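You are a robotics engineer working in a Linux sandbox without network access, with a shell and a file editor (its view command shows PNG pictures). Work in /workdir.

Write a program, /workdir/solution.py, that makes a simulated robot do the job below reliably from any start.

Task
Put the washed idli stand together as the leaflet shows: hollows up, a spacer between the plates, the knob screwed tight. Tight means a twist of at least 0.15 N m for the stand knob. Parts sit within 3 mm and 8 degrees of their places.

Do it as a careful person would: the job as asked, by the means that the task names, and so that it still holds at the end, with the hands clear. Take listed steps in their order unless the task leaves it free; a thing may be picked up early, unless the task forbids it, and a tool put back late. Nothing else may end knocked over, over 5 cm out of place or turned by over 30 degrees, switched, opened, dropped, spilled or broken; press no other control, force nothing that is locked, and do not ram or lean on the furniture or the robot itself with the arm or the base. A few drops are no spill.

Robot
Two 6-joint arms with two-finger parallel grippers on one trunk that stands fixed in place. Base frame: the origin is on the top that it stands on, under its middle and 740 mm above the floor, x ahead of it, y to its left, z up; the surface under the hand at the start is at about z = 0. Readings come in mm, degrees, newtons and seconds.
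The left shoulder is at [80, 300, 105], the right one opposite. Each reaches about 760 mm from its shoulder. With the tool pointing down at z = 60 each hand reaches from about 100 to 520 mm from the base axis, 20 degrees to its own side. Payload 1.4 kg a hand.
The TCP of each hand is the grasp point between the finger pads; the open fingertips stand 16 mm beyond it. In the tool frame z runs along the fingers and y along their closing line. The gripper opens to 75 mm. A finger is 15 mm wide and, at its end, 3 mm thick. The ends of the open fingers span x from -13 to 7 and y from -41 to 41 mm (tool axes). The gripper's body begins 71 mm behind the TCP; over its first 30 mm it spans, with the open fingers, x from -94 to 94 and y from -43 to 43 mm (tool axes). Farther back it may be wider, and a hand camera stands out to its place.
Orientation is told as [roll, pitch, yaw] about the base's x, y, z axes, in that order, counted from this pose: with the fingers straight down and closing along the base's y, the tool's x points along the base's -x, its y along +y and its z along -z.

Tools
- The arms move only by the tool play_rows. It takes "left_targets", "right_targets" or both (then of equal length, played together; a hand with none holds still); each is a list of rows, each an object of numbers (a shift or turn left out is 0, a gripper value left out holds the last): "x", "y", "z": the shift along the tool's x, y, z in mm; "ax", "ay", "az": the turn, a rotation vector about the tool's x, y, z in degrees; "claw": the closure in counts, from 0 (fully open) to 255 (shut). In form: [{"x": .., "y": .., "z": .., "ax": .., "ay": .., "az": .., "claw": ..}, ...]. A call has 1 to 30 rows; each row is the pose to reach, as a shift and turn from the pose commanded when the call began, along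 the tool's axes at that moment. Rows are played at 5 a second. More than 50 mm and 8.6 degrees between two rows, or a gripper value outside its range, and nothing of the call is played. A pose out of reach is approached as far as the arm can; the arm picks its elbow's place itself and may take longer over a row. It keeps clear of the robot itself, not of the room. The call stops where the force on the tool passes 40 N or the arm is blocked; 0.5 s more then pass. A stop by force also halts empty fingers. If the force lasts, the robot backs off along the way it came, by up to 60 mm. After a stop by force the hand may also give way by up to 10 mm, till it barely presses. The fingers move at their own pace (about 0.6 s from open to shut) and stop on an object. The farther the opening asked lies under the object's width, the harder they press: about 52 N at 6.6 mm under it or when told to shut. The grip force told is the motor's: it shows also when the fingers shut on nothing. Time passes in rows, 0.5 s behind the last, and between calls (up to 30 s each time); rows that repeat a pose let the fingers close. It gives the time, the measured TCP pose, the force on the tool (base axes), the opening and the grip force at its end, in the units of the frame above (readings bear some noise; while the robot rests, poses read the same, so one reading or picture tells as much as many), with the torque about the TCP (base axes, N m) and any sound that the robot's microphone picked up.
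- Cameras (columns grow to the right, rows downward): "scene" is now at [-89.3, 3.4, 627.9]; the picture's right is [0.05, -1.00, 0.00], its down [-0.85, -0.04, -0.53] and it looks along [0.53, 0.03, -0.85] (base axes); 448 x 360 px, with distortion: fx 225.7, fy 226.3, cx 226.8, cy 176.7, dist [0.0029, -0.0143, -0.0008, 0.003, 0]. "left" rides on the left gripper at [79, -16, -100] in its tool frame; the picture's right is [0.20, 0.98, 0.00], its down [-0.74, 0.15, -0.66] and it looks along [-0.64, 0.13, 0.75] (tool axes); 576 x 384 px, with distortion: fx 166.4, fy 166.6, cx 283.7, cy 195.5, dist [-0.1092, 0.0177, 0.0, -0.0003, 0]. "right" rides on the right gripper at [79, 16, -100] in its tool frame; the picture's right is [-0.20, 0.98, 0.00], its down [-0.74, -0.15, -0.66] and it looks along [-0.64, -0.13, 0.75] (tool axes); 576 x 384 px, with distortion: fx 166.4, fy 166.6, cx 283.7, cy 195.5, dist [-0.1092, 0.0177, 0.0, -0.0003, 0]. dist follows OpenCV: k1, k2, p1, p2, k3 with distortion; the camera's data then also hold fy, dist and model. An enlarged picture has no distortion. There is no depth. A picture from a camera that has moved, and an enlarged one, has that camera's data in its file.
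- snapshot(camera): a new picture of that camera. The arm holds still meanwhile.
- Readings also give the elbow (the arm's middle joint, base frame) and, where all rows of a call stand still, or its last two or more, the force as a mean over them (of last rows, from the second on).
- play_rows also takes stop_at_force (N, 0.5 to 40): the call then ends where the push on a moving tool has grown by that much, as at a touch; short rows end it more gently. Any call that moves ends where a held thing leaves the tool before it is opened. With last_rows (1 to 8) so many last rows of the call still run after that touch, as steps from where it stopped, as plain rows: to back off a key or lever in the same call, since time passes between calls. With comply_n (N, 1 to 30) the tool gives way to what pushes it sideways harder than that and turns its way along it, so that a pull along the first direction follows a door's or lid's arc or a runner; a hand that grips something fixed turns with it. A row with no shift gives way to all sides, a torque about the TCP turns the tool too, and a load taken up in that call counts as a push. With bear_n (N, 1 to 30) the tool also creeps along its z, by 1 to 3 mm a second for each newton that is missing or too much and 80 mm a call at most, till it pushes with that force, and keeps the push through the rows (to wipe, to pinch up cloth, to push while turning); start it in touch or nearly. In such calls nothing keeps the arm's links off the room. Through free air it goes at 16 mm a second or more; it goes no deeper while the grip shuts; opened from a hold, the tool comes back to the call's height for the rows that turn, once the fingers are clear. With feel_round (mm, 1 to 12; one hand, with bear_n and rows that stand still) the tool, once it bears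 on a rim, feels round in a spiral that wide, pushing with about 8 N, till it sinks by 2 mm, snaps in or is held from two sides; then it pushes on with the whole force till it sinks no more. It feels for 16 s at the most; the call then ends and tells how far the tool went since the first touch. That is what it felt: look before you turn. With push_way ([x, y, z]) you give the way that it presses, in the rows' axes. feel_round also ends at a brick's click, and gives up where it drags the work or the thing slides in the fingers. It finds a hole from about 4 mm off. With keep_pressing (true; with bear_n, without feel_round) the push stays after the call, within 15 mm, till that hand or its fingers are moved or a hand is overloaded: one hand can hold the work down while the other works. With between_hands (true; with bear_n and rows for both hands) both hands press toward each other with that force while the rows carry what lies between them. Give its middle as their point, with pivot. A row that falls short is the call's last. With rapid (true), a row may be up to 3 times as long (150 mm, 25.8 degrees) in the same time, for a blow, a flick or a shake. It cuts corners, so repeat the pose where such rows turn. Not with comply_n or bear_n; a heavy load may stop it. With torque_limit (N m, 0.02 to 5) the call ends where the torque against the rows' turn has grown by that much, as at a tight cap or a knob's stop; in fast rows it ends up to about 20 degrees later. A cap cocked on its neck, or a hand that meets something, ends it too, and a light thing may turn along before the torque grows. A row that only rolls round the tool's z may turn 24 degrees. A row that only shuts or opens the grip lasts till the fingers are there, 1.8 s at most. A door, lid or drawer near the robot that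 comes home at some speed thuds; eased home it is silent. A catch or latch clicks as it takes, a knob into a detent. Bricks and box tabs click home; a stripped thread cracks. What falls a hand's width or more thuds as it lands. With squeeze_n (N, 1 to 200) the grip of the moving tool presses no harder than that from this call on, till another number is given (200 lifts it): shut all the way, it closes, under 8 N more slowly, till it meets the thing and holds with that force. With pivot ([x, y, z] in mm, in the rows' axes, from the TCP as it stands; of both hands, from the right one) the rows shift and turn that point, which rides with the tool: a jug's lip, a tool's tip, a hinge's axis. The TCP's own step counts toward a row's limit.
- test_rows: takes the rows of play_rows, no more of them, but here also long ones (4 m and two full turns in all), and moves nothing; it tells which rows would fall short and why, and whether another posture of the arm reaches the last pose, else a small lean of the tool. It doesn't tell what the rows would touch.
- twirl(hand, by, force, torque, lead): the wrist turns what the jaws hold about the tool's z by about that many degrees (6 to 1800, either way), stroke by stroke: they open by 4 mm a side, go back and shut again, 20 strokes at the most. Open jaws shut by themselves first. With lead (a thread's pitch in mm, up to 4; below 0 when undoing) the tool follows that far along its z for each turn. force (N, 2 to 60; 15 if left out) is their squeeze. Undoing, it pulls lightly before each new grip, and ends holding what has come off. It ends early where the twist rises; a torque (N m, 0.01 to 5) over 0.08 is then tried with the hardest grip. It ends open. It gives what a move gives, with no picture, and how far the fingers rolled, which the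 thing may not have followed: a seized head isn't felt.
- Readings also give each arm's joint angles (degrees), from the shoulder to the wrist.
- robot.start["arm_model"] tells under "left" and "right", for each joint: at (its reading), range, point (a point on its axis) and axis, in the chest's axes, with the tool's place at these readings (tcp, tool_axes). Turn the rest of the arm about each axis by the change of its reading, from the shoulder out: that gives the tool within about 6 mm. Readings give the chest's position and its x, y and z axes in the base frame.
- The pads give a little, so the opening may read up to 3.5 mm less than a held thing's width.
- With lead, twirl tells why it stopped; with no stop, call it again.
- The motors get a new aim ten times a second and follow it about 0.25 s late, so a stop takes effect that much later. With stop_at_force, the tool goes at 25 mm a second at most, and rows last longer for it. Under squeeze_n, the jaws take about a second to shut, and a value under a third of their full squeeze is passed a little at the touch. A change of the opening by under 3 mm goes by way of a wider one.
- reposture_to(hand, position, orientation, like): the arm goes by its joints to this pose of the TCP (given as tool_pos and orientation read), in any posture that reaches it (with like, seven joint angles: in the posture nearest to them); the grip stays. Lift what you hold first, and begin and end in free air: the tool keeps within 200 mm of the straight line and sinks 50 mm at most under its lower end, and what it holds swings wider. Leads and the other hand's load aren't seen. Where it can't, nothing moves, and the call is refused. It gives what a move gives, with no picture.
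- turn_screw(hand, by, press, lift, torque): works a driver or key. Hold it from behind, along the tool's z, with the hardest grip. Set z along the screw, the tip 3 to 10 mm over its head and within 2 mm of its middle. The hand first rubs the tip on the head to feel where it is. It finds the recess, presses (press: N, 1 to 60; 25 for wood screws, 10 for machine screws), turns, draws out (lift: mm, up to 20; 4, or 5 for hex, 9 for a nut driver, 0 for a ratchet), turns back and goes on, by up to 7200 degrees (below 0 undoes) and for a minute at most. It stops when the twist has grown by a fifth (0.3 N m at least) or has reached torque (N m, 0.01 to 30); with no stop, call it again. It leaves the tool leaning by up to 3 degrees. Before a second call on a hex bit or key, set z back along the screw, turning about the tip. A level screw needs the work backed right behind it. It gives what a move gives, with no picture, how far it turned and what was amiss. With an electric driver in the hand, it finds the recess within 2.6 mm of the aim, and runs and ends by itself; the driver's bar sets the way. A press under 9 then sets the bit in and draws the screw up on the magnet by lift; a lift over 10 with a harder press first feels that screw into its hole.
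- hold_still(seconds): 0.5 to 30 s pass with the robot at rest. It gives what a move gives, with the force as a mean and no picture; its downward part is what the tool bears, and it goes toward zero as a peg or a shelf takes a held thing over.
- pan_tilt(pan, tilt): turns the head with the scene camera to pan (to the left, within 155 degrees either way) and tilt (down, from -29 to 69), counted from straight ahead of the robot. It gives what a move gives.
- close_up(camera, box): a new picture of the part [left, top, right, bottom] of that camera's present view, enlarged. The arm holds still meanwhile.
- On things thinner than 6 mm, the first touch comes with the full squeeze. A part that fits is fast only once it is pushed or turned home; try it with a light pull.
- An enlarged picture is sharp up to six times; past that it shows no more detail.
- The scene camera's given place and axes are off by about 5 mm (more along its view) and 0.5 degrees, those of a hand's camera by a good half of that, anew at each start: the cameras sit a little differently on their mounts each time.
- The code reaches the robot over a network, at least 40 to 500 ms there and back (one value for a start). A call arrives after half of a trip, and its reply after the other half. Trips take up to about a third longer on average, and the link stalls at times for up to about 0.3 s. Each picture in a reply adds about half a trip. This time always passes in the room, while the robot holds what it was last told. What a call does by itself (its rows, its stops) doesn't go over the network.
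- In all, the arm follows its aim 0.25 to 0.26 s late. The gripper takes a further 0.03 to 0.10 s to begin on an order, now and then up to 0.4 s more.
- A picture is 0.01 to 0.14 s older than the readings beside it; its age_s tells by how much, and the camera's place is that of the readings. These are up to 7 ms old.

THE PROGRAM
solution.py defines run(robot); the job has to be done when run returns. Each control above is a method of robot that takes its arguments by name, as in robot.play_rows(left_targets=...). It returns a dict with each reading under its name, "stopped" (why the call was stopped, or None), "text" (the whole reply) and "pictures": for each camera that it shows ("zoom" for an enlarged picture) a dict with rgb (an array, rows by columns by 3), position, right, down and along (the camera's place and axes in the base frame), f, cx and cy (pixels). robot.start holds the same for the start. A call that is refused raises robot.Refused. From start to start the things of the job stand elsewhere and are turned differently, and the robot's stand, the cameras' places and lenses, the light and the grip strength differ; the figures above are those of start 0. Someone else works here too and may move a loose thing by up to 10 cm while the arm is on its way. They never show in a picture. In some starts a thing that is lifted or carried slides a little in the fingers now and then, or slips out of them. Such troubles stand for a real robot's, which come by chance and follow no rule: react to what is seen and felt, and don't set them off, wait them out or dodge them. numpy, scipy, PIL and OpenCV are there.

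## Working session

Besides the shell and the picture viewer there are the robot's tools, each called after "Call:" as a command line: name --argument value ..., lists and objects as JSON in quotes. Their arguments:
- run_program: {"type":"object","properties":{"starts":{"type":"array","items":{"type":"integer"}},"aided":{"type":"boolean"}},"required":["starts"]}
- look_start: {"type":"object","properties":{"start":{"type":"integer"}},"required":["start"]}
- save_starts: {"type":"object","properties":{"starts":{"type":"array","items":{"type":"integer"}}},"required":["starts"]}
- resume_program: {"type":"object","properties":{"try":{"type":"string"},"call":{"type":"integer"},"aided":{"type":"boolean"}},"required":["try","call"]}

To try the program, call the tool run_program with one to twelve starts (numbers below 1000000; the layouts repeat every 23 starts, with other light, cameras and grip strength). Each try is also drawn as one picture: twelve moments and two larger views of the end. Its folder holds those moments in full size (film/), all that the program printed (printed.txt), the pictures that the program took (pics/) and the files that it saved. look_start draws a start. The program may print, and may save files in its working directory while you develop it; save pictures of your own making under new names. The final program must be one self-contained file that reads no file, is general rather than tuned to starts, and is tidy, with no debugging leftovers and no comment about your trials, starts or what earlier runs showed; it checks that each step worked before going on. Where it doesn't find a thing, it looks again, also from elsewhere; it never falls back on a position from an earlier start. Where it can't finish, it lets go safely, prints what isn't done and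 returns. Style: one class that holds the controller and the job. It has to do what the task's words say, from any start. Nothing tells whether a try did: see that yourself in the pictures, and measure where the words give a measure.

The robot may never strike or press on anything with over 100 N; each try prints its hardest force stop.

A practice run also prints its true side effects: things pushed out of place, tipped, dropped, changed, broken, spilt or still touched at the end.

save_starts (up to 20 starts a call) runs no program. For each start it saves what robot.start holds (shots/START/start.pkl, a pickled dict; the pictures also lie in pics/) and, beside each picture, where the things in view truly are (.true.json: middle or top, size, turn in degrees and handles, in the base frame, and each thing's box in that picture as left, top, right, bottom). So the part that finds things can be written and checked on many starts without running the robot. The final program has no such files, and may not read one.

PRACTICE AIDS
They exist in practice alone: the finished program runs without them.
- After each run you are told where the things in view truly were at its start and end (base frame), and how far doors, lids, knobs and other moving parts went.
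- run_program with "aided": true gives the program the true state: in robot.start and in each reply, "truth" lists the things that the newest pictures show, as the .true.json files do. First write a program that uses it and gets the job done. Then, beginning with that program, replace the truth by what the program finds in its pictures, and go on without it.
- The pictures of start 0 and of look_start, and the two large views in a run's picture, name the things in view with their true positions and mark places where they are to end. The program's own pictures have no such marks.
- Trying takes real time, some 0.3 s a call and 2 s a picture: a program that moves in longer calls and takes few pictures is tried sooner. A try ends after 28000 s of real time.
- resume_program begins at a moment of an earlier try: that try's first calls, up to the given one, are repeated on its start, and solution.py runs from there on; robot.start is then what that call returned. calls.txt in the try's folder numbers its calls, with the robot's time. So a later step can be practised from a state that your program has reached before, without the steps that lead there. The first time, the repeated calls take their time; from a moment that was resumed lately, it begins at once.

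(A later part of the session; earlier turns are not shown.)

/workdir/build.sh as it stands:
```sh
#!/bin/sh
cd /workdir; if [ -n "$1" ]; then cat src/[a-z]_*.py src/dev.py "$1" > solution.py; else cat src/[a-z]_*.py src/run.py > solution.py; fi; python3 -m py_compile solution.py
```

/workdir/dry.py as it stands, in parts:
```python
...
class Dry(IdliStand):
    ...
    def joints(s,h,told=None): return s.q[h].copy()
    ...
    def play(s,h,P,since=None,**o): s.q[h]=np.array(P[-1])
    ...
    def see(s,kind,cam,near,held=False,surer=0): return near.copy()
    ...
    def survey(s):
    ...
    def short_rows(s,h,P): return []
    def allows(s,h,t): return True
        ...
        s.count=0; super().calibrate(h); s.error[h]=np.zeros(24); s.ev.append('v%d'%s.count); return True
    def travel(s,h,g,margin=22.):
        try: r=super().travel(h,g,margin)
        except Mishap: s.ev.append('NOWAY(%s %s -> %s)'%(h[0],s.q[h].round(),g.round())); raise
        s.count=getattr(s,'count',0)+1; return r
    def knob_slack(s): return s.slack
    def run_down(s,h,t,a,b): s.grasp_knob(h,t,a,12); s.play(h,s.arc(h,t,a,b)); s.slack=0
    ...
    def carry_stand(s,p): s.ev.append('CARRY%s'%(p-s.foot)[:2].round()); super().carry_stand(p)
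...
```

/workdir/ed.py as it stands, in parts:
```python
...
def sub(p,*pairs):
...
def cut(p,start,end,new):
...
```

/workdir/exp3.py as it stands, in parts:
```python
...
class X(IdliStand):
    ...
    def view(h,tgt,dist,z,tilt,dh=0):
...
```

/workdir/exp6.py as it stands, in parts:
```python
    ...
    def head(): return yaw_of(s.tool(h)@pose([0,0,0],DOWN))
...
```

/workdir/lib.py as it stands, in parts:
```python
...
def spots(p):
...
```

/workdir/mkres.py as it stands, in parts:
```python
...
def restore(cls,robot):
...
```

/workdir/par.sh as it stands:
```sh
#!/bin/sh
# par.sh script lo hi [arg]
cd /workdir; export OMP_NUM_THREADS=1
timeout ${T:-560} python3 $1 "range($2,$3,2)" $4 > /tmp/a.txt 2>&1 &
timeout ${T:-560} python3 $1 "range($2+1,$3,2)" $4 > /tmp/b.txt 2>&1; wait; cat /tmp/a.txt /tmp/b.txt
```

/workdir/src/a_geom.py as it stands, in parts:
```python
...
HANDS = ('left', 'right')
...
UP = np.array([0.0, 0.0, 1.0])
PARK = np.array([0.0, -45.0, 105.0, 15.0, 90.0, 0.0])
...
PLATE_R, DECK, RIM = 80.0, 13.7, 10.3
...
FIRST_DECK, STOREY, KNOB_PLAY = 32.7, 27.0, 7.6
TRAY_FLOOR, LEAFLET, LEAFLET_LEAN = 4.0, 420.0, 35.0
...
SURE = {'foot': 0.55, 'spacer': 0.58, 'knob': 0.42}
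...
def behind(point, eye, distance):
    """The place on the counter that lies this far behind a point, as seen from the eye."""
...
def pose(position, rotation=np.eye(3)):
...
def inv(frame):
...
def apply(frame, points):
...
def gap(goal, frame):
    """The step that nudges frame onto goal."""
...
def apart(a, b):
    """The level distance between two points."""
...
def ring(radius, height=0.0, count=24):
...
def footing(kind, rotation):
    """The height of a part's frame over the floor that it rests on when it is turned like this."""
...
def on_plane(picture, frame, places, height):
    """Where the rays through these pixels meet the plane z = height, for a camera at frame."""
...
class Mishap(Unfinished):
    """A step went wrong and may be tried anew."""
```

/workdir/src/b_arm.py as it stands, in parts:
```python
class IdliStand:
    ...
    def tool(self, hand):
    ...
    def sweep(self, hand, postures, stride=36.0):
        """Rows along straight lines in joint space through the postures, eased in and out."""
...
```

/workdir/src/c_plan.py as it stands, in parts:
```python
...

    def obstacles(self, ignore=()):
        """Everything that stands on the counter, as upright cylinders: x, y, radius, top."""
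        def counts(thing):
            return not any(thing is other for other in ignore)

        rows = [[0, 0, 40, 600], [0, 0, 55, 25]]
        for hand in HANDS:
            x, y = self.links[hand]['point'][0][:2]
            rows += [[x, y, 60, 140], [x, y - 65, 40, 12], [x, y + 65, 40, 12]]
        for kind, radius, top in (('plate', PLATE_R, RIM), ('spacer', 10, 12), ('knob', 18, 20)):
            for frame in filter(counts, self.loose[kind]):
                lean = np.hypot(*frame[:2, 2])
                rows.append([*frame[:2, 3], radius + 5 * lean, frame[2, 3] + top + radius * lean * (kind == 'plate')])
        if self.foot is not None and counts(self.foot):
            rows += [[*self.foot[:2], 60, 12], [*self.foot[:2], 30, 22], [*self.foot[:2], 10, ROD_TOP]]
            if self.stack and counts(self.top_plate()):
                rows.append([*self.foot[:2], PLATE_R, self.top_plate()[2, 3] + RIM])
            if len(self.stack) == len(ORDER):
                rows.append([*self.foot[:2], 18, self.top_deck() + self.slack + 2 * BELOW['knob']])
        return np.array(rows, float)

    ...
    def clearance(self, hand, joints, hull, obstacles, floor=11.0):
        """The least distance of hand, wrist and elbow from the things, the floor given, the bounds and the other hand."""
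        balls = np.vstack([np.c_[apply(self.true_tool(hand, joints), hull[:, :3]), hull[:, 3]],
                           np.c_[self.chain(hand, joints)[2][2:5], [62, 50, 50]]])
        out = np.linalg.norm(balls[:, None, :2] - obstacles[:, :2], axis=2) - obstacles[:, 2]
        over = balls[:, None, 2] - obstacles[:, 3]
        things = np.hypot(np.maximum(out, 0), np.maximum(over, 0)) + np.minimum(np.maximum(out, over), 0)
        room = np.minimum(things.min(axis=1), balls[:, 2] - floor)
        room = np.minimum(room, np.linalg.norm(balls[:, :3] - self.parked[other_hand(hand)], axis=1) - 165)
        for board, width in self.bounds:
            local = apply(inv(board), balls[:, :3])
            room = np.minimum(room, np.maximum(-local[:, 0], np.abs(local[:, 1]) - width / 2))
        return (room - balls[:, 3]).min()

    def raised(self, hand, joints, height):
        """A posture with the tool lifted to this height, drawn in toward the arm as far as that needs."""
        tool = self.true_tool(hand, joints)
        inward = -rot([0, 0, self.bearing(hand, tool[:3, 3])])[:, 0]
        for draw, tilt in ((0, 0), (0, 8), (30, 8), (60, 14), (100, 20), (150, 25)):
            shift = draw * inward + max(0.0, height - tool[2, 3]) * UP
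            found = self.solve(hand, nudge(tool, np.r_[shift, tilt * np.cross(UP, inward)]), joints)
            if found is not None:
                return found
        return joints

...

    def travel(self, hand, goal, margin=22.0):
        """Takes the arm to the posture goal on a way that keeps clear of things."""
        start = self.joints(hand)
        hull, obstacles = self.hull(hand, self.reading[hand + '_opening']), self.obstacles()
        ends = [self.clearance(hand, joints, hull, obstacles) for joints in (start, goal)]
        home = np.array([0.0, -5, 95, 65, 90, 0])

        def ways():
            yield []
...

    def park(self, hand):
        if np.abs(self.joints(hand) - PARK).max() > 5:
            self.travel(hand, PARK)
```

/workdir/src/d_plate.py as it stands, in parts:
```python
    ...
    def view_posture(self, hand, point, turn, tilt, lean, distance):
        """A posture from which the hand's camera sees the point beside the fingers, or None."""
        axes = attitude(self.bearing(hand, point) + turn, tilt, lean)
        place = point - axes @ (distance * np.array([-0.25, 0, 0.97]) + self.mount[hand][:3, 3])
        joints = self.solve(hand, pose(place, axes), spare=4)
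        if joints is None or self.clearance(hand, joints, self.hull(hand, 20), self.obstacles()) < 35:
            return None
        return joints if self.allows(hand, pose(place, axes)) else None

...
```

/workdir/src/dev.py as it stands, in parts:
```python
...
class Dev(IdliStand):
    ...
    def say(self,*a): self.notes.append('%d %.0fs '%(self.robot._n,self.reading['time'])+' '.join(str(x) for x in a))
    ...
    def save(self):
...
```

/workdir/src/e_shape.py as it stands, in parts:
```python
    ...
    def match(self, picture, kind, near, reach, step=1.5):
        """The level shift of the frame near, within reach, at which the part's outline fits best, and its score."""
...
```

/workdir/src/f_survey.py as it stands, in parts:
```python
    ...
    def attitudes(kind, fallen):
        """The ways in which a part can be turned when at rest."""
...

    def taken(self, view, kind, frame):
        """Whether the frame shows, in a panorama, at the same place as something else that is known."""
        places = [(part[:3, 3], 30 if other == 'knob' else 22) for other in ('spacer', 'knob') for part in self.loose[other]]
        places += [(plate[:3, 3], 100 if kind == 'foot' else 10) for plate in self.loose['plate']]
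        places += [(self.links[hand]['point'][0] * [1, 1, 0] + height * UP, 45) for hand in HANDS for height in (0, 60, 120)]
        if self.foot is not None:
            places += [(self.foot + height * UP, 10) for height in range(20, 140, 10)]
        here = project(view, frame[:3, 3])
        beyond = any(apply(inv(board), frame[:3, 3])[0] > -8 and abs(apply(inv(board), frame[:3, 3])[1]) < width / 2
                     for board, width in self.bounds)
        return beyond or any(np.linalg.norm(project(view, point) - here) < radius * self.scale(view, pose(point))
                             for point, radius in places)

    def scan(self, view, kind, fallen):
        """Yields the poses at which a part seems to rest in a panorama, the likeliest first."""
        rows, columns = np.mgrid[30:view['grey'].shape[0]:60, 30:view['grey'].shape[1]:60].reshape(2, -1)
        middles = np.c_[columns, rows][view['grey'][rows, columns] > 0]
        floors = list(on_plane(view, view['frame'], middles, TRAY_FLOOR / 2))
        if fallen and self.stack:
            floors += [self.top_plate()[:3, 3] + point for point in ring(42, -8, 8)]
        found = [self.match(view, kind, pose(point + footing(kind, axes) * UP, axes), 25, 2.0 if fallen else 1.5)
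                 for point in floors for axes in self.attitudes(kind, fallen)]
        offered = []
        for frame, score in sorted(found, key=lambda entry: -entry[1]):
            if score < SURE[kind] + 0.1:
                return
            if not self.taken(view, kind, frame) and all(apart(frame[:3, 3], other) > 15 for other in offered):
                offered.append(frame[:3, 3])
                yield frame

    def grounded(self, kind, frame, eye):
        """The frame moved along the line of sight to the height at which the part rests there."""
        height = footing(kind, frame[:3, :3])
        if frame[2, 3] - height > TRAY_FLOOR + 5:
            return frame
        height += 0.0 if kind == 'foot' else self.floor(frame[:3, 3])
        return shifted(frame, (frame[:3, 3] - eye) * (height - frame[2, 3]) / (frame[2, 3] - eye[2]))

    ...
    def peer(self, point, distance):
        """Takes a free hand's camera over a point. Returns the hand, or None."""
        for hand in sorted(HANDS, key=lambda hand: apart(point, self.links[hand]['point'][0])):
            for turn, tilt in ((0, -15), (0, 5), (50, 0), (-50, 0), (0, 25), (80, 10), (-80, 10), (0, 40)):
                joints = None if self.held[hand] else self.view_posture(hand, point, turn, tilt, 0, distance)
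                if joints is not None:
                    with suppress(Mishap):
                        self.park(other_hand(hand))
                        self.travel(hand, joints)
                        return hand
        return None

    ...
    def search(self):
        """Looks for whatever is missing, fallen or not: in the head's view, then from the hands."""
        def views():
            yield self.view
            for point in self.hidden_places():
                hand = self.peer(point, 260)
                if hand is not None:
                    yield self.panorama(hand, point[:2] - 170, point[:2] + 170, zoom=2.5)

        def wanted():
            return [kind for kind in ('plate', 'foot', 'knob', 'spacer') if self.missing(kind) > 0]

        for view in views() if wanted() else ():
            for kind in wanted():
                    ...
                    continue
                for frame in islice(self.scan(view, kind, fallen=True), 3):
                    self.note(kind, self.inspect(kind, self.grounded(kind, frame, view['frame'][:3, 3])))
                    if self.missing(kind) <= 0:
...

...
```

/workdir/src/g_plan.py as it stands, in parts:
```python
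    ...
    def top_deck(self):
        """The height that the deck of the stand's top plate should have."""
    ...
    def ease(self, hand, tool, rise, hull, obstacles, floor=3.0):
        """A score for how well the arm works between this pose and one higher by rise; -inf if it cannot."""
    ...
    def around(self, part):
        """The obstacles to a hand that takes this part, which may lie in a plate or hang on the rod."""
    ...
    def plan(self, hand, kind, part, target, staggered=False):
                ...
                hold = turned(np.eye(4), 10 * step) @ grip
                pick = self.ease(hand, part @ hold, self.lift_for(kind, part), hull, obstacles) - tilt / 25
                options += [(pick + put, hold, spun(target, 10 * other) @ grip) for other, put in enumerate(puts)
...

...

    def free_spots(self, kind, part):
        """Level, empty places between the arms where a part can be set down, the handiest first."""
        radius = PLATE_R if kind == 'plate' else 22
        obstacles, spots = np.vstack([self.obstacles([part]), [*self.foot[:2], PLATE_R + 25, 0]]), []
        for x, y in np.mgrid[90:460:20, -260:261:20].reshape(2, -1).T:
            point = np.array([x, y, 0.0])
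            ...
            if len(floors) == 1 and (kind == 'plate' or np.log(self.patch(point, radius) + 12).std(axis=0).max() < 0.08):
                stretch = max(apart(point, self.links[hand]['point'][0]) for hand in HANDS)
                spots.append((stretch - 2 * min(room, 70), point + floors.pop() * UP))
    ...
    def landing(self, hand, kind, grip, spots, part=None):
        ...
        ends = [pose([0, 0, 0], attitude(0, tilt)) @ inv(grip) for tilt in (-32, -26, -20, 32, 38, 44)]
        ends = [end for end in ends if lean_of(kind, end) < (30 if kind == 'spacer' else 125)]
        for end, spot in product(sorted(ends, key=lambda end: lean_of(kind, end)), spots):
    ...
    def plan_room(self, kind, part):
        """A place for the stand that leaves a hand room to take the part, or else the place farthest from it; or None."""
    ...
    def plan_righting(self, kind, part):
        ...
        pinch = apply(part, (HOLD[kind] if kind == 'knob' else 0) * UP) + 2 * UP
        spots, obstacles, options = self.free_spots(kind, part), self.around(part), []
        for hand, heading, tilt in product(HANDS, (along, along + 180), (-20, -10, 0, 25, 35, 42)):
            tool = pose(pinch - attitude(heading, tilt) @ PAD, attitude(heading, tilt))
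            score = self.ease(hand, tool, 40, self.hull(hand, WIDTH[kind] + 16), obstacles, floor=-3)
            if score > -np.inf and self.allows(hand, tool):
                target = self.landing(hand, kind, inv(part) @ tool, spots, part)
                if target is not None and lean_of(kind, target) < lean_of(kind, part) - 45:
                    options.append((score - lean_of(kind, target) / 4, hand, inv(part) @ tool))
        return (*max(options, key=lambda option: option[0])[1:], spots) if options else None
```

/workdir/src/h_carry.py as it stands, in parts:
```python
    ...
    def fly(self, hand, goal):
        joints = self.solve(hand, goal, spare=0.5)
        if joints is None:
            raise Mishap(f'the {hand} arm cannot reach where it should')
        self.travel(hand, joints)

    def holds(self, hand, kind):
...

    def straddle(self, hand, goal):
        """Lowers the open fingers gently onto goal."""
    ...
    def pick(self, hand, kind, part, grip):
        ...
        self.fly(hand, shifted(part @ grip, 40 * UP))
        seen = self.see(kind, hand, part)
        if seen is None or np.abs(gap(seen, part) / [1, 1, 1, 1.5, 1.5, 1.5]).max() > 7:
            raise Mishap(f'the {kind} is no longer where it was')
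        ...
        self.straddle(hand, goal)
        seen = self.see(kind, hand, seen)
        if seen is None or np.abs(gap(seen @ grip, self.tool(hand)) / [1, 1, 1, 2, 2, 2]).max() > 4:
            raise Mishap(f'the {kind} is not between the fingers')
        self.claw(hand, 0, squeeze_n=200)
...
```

```bash
cd /workdir && cat > p1.py <<'E'
from ed import *
sub('c_plan.py',"axis=1) - 165)","axis=1) - 140)")
cut('c_plan.py',"    def travel(self","    def park(self",'''    def ways(self, hand, start, goal):
        """Yields lists of postures by way of which the arm may get from start to goal, the simplest first."""
        yield []
        lifts = [(self.raised(hand, start, first), self.raised(hand, goal, second))
                 for first, second in ((110, 110), (110, 200), (200, 200), (230, 230))]
        for up, over in lifts:
            yield from ([up], [over], [up, over])
        for bend, swing in product(((-5, 95, 65), (-20, 105, 45), (5, 80, 45)), (0.0, (start[0] + goal[0]) / 2, goal[0], start[0])):
            via = np.array([swing, *bend, 90, 0])
            yield from ([via], [lifts[0][0], via, lifts[0][1]], [lifts[2][0], via, lifts[2][1]])

    def route(self, hand, goal, margin=22.0):
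        """The postures, from the present one to goal, of the way that best keeps clear of things; or None."""
        start = self.joints(hand)
        hull, obstacles = self.hull(hand, self.reading[hand + '_opening']), self.obstacles()
        ends = np.array([[self.clearance(hand, joints, hull, obstacles)] for joints in (start, goal)])
        best, least = None, 12.0
        for way in self.ways(hand, start, goal):
            stops = [start, *way, goal]
            fine = np.vstack([np.linspace(a, b, int(np.abs(b - a).max() / 2.5) + 2) for a, b in zip(stops, stops[1:])])
            near = np.array([np.abs(fine - joints).max(axis=1) for joints in (start, goal)])
            needs = np.minimum(margin, (ends - 2 + 0.3 * near).min(axis=0))
            lacks = list(takewhile(lambda lack: lack < least, (
                need - self.clearance(hand, joints, hull, obstacles) for need, joints in zip(needs, fine))))
            if len(lacks) == len(fine) and not self.short_rows(hand, fine[::-(len(fine) // 30 + 1)][::-1]):
                best, least = stops, max(lacks)
                if least <= 0:
                    break
        return best

    def follow(self, hand, route):
        if route is None:
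            raise Mishap(f'the {hand} arm finds no clear way')
        stopped = self.play(hand, self.sweep(hand, route))
        if stopped:
            raise Mishap(f'the {hand} arm was stopped on its way: {stopped}')

''')
sub('c_plan.py',"self.travel(hand, PARK)","self.follow(hand, self.route(hand, PARK))")
sub('d_plate.py',"""            if joints is None:
                continue
            self.travel(hand, joints, margin=35)
""","""            route = None if joints is None else self.route(hand, joints, margin=35)
            if route is None:
                continue
            self.follow(hand, route)
""")
sub('h_carry.py',"self.travel(hand, joints)","self.follow(hand, self.route(hand, joints))",
"""        seen = self.see(kind, hand, seen)
        if seen is None or np.abs(gap(seen @ grip, self.tool(hand)) / [1, 1, 1, 2, 2, 2]).max() > 4:
""","""        seen = self.see_at_hand(hand, kind, seen)
        if seen is None or np.abs(gap(seen @ grip, self.tool(hand)) / [1, 1, 1, 2, 2, 2]).max() > 4:
""",
"""        seen = self.see(kind, hand, part)
""","""        seen = self.see_at_hand(hand, kind, part)
""",
"""    def straddle(self""","""    def see_at_hand(self, hand, kind, near):
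        \"\"\"Looks at a part from the hand, and at a plate from the head too where the hand cannot make it out.\"\"\"
        seen = self.see(kind, hand, near)
        return self.see(kind, 'scene', near) if seen is None and kind == 'plate' else seen

    def straddle(self""")
sub('f_survey.py',"self.travel(hand, joints)","self.follow(hand, self.route(hand, joints))",
'''    def taken(self, view, kind, frame):
        """Whether the frame shows, in a panorama, at the same place as something else that is known."""''',
'''    def taken(self, view, frame, plate_radius):
        """Whether the frame shows, in a panorama, at the same place as something else that is known."""''',
"[(plate[:3, 3], 100 if kind == 'foot' else 10) for plate in self.loose['plate']]",
"[(plate[:3, 3], plate_radius) for plate in self.loose['plate'] + self.stack[::2]]")
cut('f_survey.py',"    def scan(self","    def grounded(",'''    def scan(self, view, kind, fallen, in_plates=False):
        """Yields the poses at which a part seems to rest in a panorama, the likeliest first."""
        if in_plates:
            plates = self.loose['plate'] + self.stack[::2][-1:]
            floors = [plate[:3, 3] + point for plate in plates for point in ring(42, -8, 8)]
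        else:
            rows, columns = np.mgrid[30:view['grey'].shape[0]:60, 30:view['grey'].shape[1]:60].reshape(2, -1)
            floors = on_plane(view, view['frame'], np.c_[columns, rows][view['grey'][rows, columns] > 0], TRAY_FLOOR / 2)
        found = [self.match(view, kind, pose(point + footing(kind, axes) * UP, axes), 25, 2.0 if fallen else 1.5)
                 for point in floors for axes in self.attitudes(kind, fallen)]
        plate_radius, offered = 10 if in_plates else 100 if kind == 'foot' else 72, []
        for frame, score in sorted(found, key=lambda entry: -entry[1]):
            if score < SURE[kind] + 0.1:
                return
            if not self.taken(view, frame, plate_radius) and all(apart(frame[:3, 3], other) > 15 for other in offered):
                offered.append(frame[:3, 3])
                yield frame

''')
sub('f_survey.py',
'''in the head's view, then from the hands."""''','''in the head's view, from the hands, and lastly in the plates."""''',
"            yield self.view\n","            yield self.view, False\n",
"""point[:2] + 170, zoom=2.5)
""","""point[:2] + 170, zoom=2.5), False
            yield self.view, True
""",
"for view in views() if","for view, in_plates in views() if",
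"self.scan(view, kind, fallen=True), 3)","self.scan(view, kind, True, in_plates), 5 if in_plates else 3)")
sub('g_plan.py',
'''    def free_spots(self, kind, part):
        """Level, empty places between the arms where a part can be set down, the handiest first."""''',
'''    def free_spots(self, kind, part, hands=HANDS):
        """Level, empty places between the arms where a part can be set down, the handiest for these hands first."""''',
"np.mgrid[90:460:20, -260:261:20]","np.mgrid[90:460:20, -300:301:20]",
"stretch = max(apart(point, self.links[hand]['point'][0]) for hand in HANDS)","stretch = max(abs(apart(point, self.links[hand]['point'][0]) - 220) for hand in hands)",
"(30 if kind == 'spacer' else 125)","(32 if kind == 'spacer' else 125)",
"""        spots, obstacles, options = self.free_spots(kind, part), self.around(part), []
""","""        spots, obstacles, options = {hand: self.free_spots(kind, part, [hand]) for hand in HANDS}, self.around(part), []
""",
"inv(part) @ tool, spots, part)","inv(part) @ tool, spots[hand], part)",
"hand, inv(part) @ tool))","hand, inv(part) @ tool, spots[hand]))",
"return (*max(options, key=lambda option: option[0])[1:], spots) if options else None\n","return max(options, key=lambda option: option[0])[1:] if options else None\n\n")
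E
python3 p1.py; python3 - <<'E'
s=open('/workdir/dry.py').read()
i=s.index('    def travel('); j=s.index('    def knob_slack')
s=s[:i]+'''    def route(s,h,g,margin=22.):
        r=super().route(h,g,margin)
        if r is None: s.ev.append('NOWAY(%s %s -> %s)'%(h[0],s.q[h].round(),g.round()))
        else: s.count=getattr(s,'count',0)+1
        return r
'''+s[j:]
open('/workdir/dry.py','w').write(s)
E
./build.sh dbg.py; ./par.sh dry.py 0 92 c | grep -c .;  cat /tmp/a.txt /tmp/b.txt | grep "NOWAY\|FAIL\|CRASH\|v[1-7] " | cut -c1-220; T=420 ./par.sh dry.py 0 23 | cut -c1-250
```

```text
92
0 L0 v9 v8 pL sL pL sL pR sR pL kL  24s
2 L2 v8 v9 pL SHIFT spacer sR down[ 210. -140.]/26 sR pR sR pL sL pR kR  29s
4 L4 v9 v8 pL sR pL sL pL sL pR kL  30s
6 L6 v8 v9 pR sR pR sR pL sL pR kR  33s
8 L8 v8 v9 pR sL pR SHIFT spacer sR down[ 150. -100.]/16 sR pR sR pL kR  27s
10 L10 v9 v8 pL sL pL sR pL sL pR kR  33s
12 L12 v9 v9 pR sR pL sL pR sL pL kR  24s
14 L14 v9 v8 pL sR pL sL pR sL pL kR  24s
16 L16 v9 v8 pL sL pR sR pL sL pR kR  26s
18 L18 v10 v8 pL sL pL sL pL sR pR kR  22s
20 L20 v10 v9 pL sR SHIFT spacer sL down[150. -20.]/0 pL sL pL sL pR kR  31s
22 L22 v9 v9 pR sR pR sL pL sR pR kR  19s
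1 L1 v10 v9 pR sR pL sL pR sL pL kR  30s
3 L3 v10 v9 pR sR pL sL pR sR pL kR  24s
5 L5 v8 v9 pR sR pR sL pL sR pL kR  25s
7 L7 v8 v9 pR sR pR sL pR sR pL kR  25s
9 L9 v10 v8 pL sL pR sL pL sL pL kL  29s
11 L11 v9 v9 pR sR pR sR pR sR pL kR  22s
13 L13 v9 v10 pR sR pR sR pR sR pL kR  25s
15 L15 v9 v9 pR sL pL sR pR sL pL kR  21s
17 L17 v8 v9 pL sL pR sL pL sR pR kR  19s
19 L19 v9 v10 pR sR pL sR pR sL pL kR  23s
21 L21 v9 v10 pR sL pR sR pR sR pL kR  30s
```

```bash
cd /workdir; T=570 ./par.sh dry.py 23 200 | grep -c .;  cat /tmp/a.txt /tmp/b.txt | grep -A8 "CRASH" | head -40; cat /tmp/a.txt /tmp/b.txt | grep "NOWAY\|FAIL\|CARRY\|SHIFT" | cut -c1-260
```

```text
46
25 L2 v8 v9 pL SHIFT spacer sR down[ 210. -140.]/26 sR pR sR <plate to [448. 356.]> pL sL pR kR  24s
31 L8 v8 v9 pR sL pL SHIFT spacer sR down[ 150. -100.]/16 sR <plate to [ 403. -474.]> pL sR pR kR  26s
43 L20 v10 v9 pL sR SHIFT spacer sL down[150. -20.]/0 pL sL <plate to [ 237. -269.]> pL sL pR kR  25s
71 L2 v8 v9 pL SHIFT spacer sR down[ 210. -140.]/26 sR pR sR pL sL pR <knob to [ 434. -179.]> kR  29s
48 L2 v8 v8 pL <spacer to [275.   5.]> SHIFT spacer sR down[ 210. -140.]/26 sL pR sR pL sL pR kR  22s
54 L8 v8 v9 pR sL <plate to [310. 275.]> pL SHIFT spacer sR down[ 150. -100.]/16 sR pR sR pL kR  24s
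62 L16 v9 v8 pL sR pR <stand to [175. -68.]> sL pR CARRY[ -0. 143.] sR pL kR CARRY[   0. -143.]  116s
```

```bash
cd /workdir && grep "add \|shift\|relay" runs/024_start66/notes.txt | cut -c1-160; grep "add " runs/024_start69/notes.txt | tail -2; cat > exp11.py <<'E'
def run(robot):
    s=restore(Dev,robot); s.clear_stand=lambda:None
    try:
        s.survey()
        if len(s.stack)==7:
            s.home=s.foot; s.carry_stand(s.plan_room('knob',pose(behind(s.foot,s.head[:3,3],110)+20*UP)))
        s.run()
    except Exception: s.say(traceback.format_exc()); raise
    finally: s.save()
E
```

```text
120 117s add plate
170 170s add spacer
227 233s add plate
228 233s plan_relay spacer [372.9 178.1  12. ]/0
236 233s   = plan_relay (left [ 0.2 -0.  17.1]/172 ([150. -20.   0.]))
236 233s shift spacer [372.9 178.1  12. ]/0 left [ 0.2 -0.  17.1]/172 ([150. -20.   0.])
307 319s add spacer
353 364s add plate
411 427s add spacer
455 470s add plate
512 528s add knob
444 533s add plate
489 583s add knob
```

```bash
cd /workdir && python3 mkres.py 024_start66 exp11.py 227 && ./build.sh exp_res.py; grep -n "^22[5-8] " runs/024_start66/calls.txt
```

```text
states [120, 170, 227, 307, 353, 411, 455, 512, 557]
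225:225 228.7 s test_rows
226:226 233.2 s play_rows
227:227 233.4 s close_up
228:228 237.1 s test_rows
```

Call:
resume_program --try "024_start66" --call 226

```text
start 66: the program ran to its end; ended at 1228 s after 831 calls; force stops 0; side effects: none; picture: runs/025_start66/film.png
truly, at the start (base frame, mm): idli stand foot middle [276.0, 134.0, 65.0], turned 179.0 degrees; idli plate middle [290.0, 315.0, 16.0], turned -90.0 degrees; spacer sleeve middle [197.0, 551.0, 12.0], turned 106.0 degrees; idli plate middle [268.0, -216.0, 16.0], turned -74.0 degrees; idli plate middle [450.0, 425.0, 16.0], turned -50.0 degrees; spacer sleeve middle [377.0, 179.0, 12.0], turned -28.0 degrees; idli plate middle [420.0, -337.0, 16.0], turned -34.0 degrees; stand knob middle [454.0, -195.0, 24.0], turned -94.0 degrees; light green tray middle [344.0, -277.0, 6.0], turned -94.0 degrees; green tray middle [370.0, 370.0, 6.0], turned -90.0 degrees; leaflet middle [645.0, 50.0, 133.0], turned -90.0 degrees
truly, at the end (base frame, mm): idli stand foot middle [276.0, 134.0, 65.0], turned 176.0 degrees; idli plate middle [276.0, 134.0, 31.0], turned -134.0 degrees; idli plate middle [276.0, 134.0, 85.0], turned -44.0 degrees; idli plate middle [276.0, 134.0, 58.0], turned -89.0 degrees; spacer sleeve middle [276.0, 135.0, 99.0], turned -78.0 degrees; idli plate middle [276.0, 134.0, 112.0], turned 0.0 degrees; stand knob middle [276.0, 134.0, 133.0], turned -65.0 degrees
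Trying again: the spacer is not between the fingers.
Trying again: the left hand was stopped: stopped in row 22 (left hand): the held thing left the tool; the commanded pose is now the measured one.
The idli stand is put together and its knob is tight.
```

```bash
cd /workdir; grep -v "knob slack\|peer" runs/025_start66/notes.txt | grep -B12 -A22 "!!\|make_room\|carry_stand" | cut -c1-190 | head -130
```

```text
69 291s     see plate scene held [272.9 132.5  64.7] -> [-0.8  0.5  0.2 -0.  -0.1  0. ] 
74 299s plate_seated
75 299s     see plate scene  [272.3 133.   59.1] -> [-0.4  0.4  0.1 -0.  -0.1 -0.1] 
75 299s   = plate_seated True
75 299s add spacer
76 299s     see plate scene  [272.  133.4  59.2] -> [ 0.  0. -0.  0. -0.  0.] 
76 299s plan_relay spacer [373.1 178.   12. ]/0
82 299s   = plan_relay (left [ 0.2  0.1 17.1]/172 ([150. -20.   0.]))
82 299s shift spacer [373.1 178.   12. ]/0 left [ 0.2  0.1 17.1]/172 ([150. -20.   0.])
82 299s pick left spacer [373.1 178.   12. ]/0 [ 0.2  0.1 17.1]/172
86 315s     see spacer left  [373.1 178.   12. ] -> [ 0.4 -0.6 -0.1 -0.   0.   0. ] q0.51
91 320s     see spacer left  [373.5 177.4  11.9] -> None q0.18
91 320s !! pick the spacer is not between the fingers
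91 320s let_go
95 327s survey
119 327s     see knob scene  [ 451.  -196.2   23.5] -> [-0.   0.1 -0.1 -0.  -0.   0. ] q0.92
120 327s     see spacer scene  [192. 548.  12.] -> [ 0.8  1.2 -0.   0.   0.   0. ] q0.77
120 327s   = [272.  133.4  -0.5] {'plate': '([ 263.9 -217.2   17.5]/0 [ 415.6 -338.5   17.8]/0)', 'spacer': '([192.8 549.2  12. ]/0)', 'knob': '([ 451.  -196.1   23.4]/0)'} ['[ 312.  -545.5 
120 327s spacer_seated
136 368s   = spacer_seated False
136 368s search
136 368s inspect spacer [205.1 571.    9. ]/90
140 400s inspect spacer [-19.  31.   9.]/90
140 400s inspect spacer [-43.  29.   9.]/90
147 404s inspect spacer [ 32.  383.9   9. ]/90
163 419s inspect spacer [371.3 177.8  12. ]/0
167 425s inspect spacer [349.5 211.7   9. ]/90
200 458s inspect spacer [ 181.2 -255.9   13. ]/90
204 466s inspect spacer [5.  5.2 9. ]/90
204 466s inspect spacer [-33.   -2.9   9. ]/90
213 476s inspect spacer [205. 571.   9.]/90
216 484s inspect spacer [ 79.1 385.    9. ]/90
230 494s inspect spacer [589. 561.   9.]/90
241 505s inspect spacer [373.1 179.2  12. ]/0
245 512s inspect spacer [392.8 169.1   9. ]/90
--
360 637s   = approach [271.9 133.3  86.2]/0
360 637s thread right plate [271.9 133.3  86.2]/0
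361 637s     see plate scene held [278.6 131.5 162.6] -> [ 1.3  0.5 -1.7  0.  -0.2 -0.2] 
364 640s     see plate scene held [273.1 132.3 138.8] -> [-1.3  1.  -0.3 -0.   0.1  0.3] 
373 648s     see plate scene held [271.2 132.8 125.1] -> [ 0.7 -0.9  0.3 -0.1  0.1 -0.2] 
373 648s lower right plate [271.9 133.3  86.2]/0
376 651s     see plate scene held [272.2 134.2  90.7] -> [ 0.9 -0.8 -1.1  0.  -0.1 -0.1] 
382 660s plate_seated
383 660s     see plate scene  [271.9 133.3  86.2] -> [ 0.1  0.2  0.  -0.  -0.1  0. ] 
383 660s   = plate_seated True
383 660s add spacer
384 660s     see plate scene  [272.  133.4  86.2] -> [ 0.  0. -0.  0.  0. -0.] 
384 660s make_room spacer
384 660s plan_room spacer [375.7 170.3  12. ]/0
396 660s   = plan_room [200.   25.   -0.5]
396 660s carry_stand [200.   25.   -0.5]
422 703s     see plate scene  [200.   25.   86.6] -> [ 2.3 -4.7  0.5  0.1  0.2 -1.7] 
422 703s survey
445 703s     see knob scene  [ 451.  -196.2   23.5] -> [-0.   0.1 -0.1 -0.  -0.   0. ] q0.91
446 703s     see spacer scene  [373.5 179.   12. ] -> [-0.6 -1.1  0.   0.   0.  -0. ] q0.93
446 703s   = [202.6  20.5  -0.3] {'plate': '([ 415.6 -338.5   17.8]/0)', 'spacer': '([372.9 177.9  12. ]/0)', 'knob': '([ 451.  -196.1   23.4]/0)'} ['[ 312.  -545.5    0. ]/0', '[268.  644.5
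446 703s search
446 703s   = [202.6  20.5  -0.3] {'plate': '([ 415.6 -338.5   17.8]/0)', 'spacer': '([372.9 177.9  12. ]/0)', 'knob': '([ 451.  -196.1   23.4]/0)'} ['[ 312.  -545.5    0. ]/0', '[268.  644.5
447 703s     see plate scene  [202.6  20.5  86.4] -> [-0.  0.  0. -0.  0. -0.] 
451 703s pick left spacer [372.9 177.9  12. ]/0 [-1.9  0.7 16.9]/158
455 727s     see spacer left  [372.9 177.9  12. ] -> [-0.  -0.1  0.2  0.  -0.   0. ] q0.74
460 732s     see spacer left  [372.9 177.9  12.2] -> [ 1.7  0.6 -0.3  0.  -0.  -0. ] q0.95
463 734s     see spacer left held [371.6 178.3  41.7] -> [-0.5 -0.7  0.2 -0.3 -0.2 -0.1] q0.83
463 734s approach left spacer
469 739s     see plate left  [202.6  20.5  86.4] -> [ 0.2  0.5  1.4 -0.3  0.  -0. ] 
469 739s   = approach [202.6  20.5  98.4]/0
469 739s thread left spacer [202.6  20.5  98.4]/0
470 739s     see spacer left held [204.3  21.  158.9] -> [-0.4  0.1  0.3 -0.4 -0.7 -0. ] q0.82
473 741s     see plate left  [202.6  20.5  86.4] -> [ 1.   1.3  1.3 -0.3  0.1  0.2] 
474 741s     see spacer left held [202.4  20.5 149.8] -> [ 0.1  0.3  0.2 -0.2 -0.2 -0. ] q0.80
483 751s     see spacer left held [203.2  21.5 134.4] -> [-0.1  0.  -0.2 -0.  -0.2 -0.1] q0.79
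483 751s lower left spacer [203.6  21.8  99.7]/0
490 762s add plate
--
595 861s     see knob scene  [201.4  19.2 137.3] -> [ 3.   0.8  0.  -0.  -0.  -0. ] q0.88
595 861s   = knob_slack 9.02
595 861s plan_strokes
604 861s   = plan_strokes (left 22 -1.28 -125.28)
609 872s run_down left 22 -1.28 -125.28
745 1141s   STOP play_rows stopped in row 9 (left hand): the torque grew by the amount asked; the commanded pose is now the measured one
746 1141s tighten left 22 -35.28 -91.28 15
761 1157s   = tighten 0.33
764 1162s knob_slack
765 1162s     see plate scene  [201.9  20.4 112.4] -> [ 0.8 -2.7  1.6 -0.3 -0.1 -0.7] 
766 1162s     see knob scene  [202.7  17.6 137.2] -> [-1.5  0.6 -0.   0.   0.  -0. ] q0.88
766 1162s   = knob_slack 1.15
766 1162s carry_stand [272.  133.4  -0.5]
783 1185s   STOP play_rows stopped in row 22 (left hand): the held thing left the tool; the commanded pose is now the measured one
783 1185s !! carry_stand the left hand was stopped: stopped in row 22 (left hand): the held thing left the tool; the commanded pose is now the measured one
783 1185s let_go
787 1191s survey
808 1191s   = [233.1  78.1  -0.3] {'plate': '()', 'spacer': '()', 'knob': '()'} ['[ 312.  -545.5    0. ]/0', '[268.  644.5   0. ]/0', '[543.  48.   0.]/35']
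808 1191s search
808 1191s   = [233.1  78.1  -0.3] {'plate': '()', 'spacer': '()', 'knob': '()'} ['[ 312.  -545.5    0. ]/0', '[268.  644.5   0. ]/0', '[543.  48.   0.]/35']
808 1191s carry_stand [272.  133.4  -0.5]
832 1228s     see plate scene  [272.  133.4 113.6] -> [ 0.  -0.4 -0.7  0.2 -0.1 -0.1] 
```

```bash
cd /workdir && cat > p1.py <<'E'
from ed import *
sub('c_plan.py','''    def obstacles(self, ignore=()):
''','''    def mounts(self):
        """The head's pole and the arms' seats, as upright cylinders: x, y, radius, top."""
        rows = [[0, 0, 40, 600], [0, 0, 55, 25]]
        for hand in HANDS:
            x, y = self.links[hand]['point'][0][:2]
            rows += [[x, y, 60, 140], [x, y - 65, 40, 12], [x, y + 65, 40, 12]]
        return rows

    def obstacles(self, ignore=()):
''',
'''        rows = [[0, 0, 40, 600], [0, 0, 55, 25]]
        for hand in HANDS:
            x, y = self.links[hand]['point'][0][:2]
            rows += [[x, y, 60, 140], [x, y - 65, 40, 12], [x, y + 65, 40, 12]]
        for kind,''','''        rows = self.mounts()
        for kind,''',
'''    def raised(self''','''    def in_sight(self, hand, tool, point):
        """Whether the plates on the stand leave the hand's camera a view of a point on or beside them."""
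        if not self.stack or self.foot is None or point[2] > FIRST_DECK - DECK:
            return True
        ray = np.linspace(apply(tool, self.mount[hand][:3, 3]), point, 40)
        over_stand = np.linalg.norm(ray[:, :2] - self.foot[:2], axis=1) < PLATE_R + 3
        return not np.any(over_stand & (ray[:, 2] > FIRST_DECK - 5) & (ray[:, 2] < self.top_deck() + RIM + 3))

    def raised(self''')
sub('d_plate.py',"return joints if self.allows(hand, pose(place, axes)) else None","return joints if self.in_sight(hand, pose(place, axes), point) and self.allows(hand, pose(place, axes)) else None")
sub('f_survey.py',"[(self.links[hand]['point'][0] * [1, 1, 0] + height * UP, 45) for hand in HANDS for height in (0, 60, 120)]",
"[(np.array([x, y, height]), 0.8 * radius) for x, y, radius, top in self.mounts()\n                   for height in range(0, min(top, 250), 60)]",
"for turn, tilt in ((0, -15), (0, 5), (50, 0), (-50, 0), (0, 25), (80, 10), (-80, 10), (0, 40)):",
"for turn, tilt in ((0, -15), (0, 5), (50, 0), (-50, 0), (0, 25), (80, 10), (-80, 10), (80, 30), (-80, 30), (0, 40)):")
sub('g_plan.py',"""                pick = self.ease(hand, part @ hold""","""                if not self.in_sight(hand, part @ hold, part[:3, 3] - 8 * UP):
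                    continue
                pick = self.ease(hand, part @ hold""",
"if score > -np.inf and self.allows(hand, tool):","if score > -np.inf and self.in_sight(hand, tool, part[:3, 3]) and self.allows(hand, tool):")
E
python3 p1.py; ./build.sh dbg.py; T=200 ./par.sh dry.py 43 45
```

```text
43 L20 v10 v9 pL sR SHIFT spacer sL down[150. -20.]/0 pL sL <plate to [ 237. -269.]> pL sL pR kR  33s
44 L21 v9 v10 pR sL pR sR pR <spacer to [ 289. -427.]> sR pL kR  33s
```

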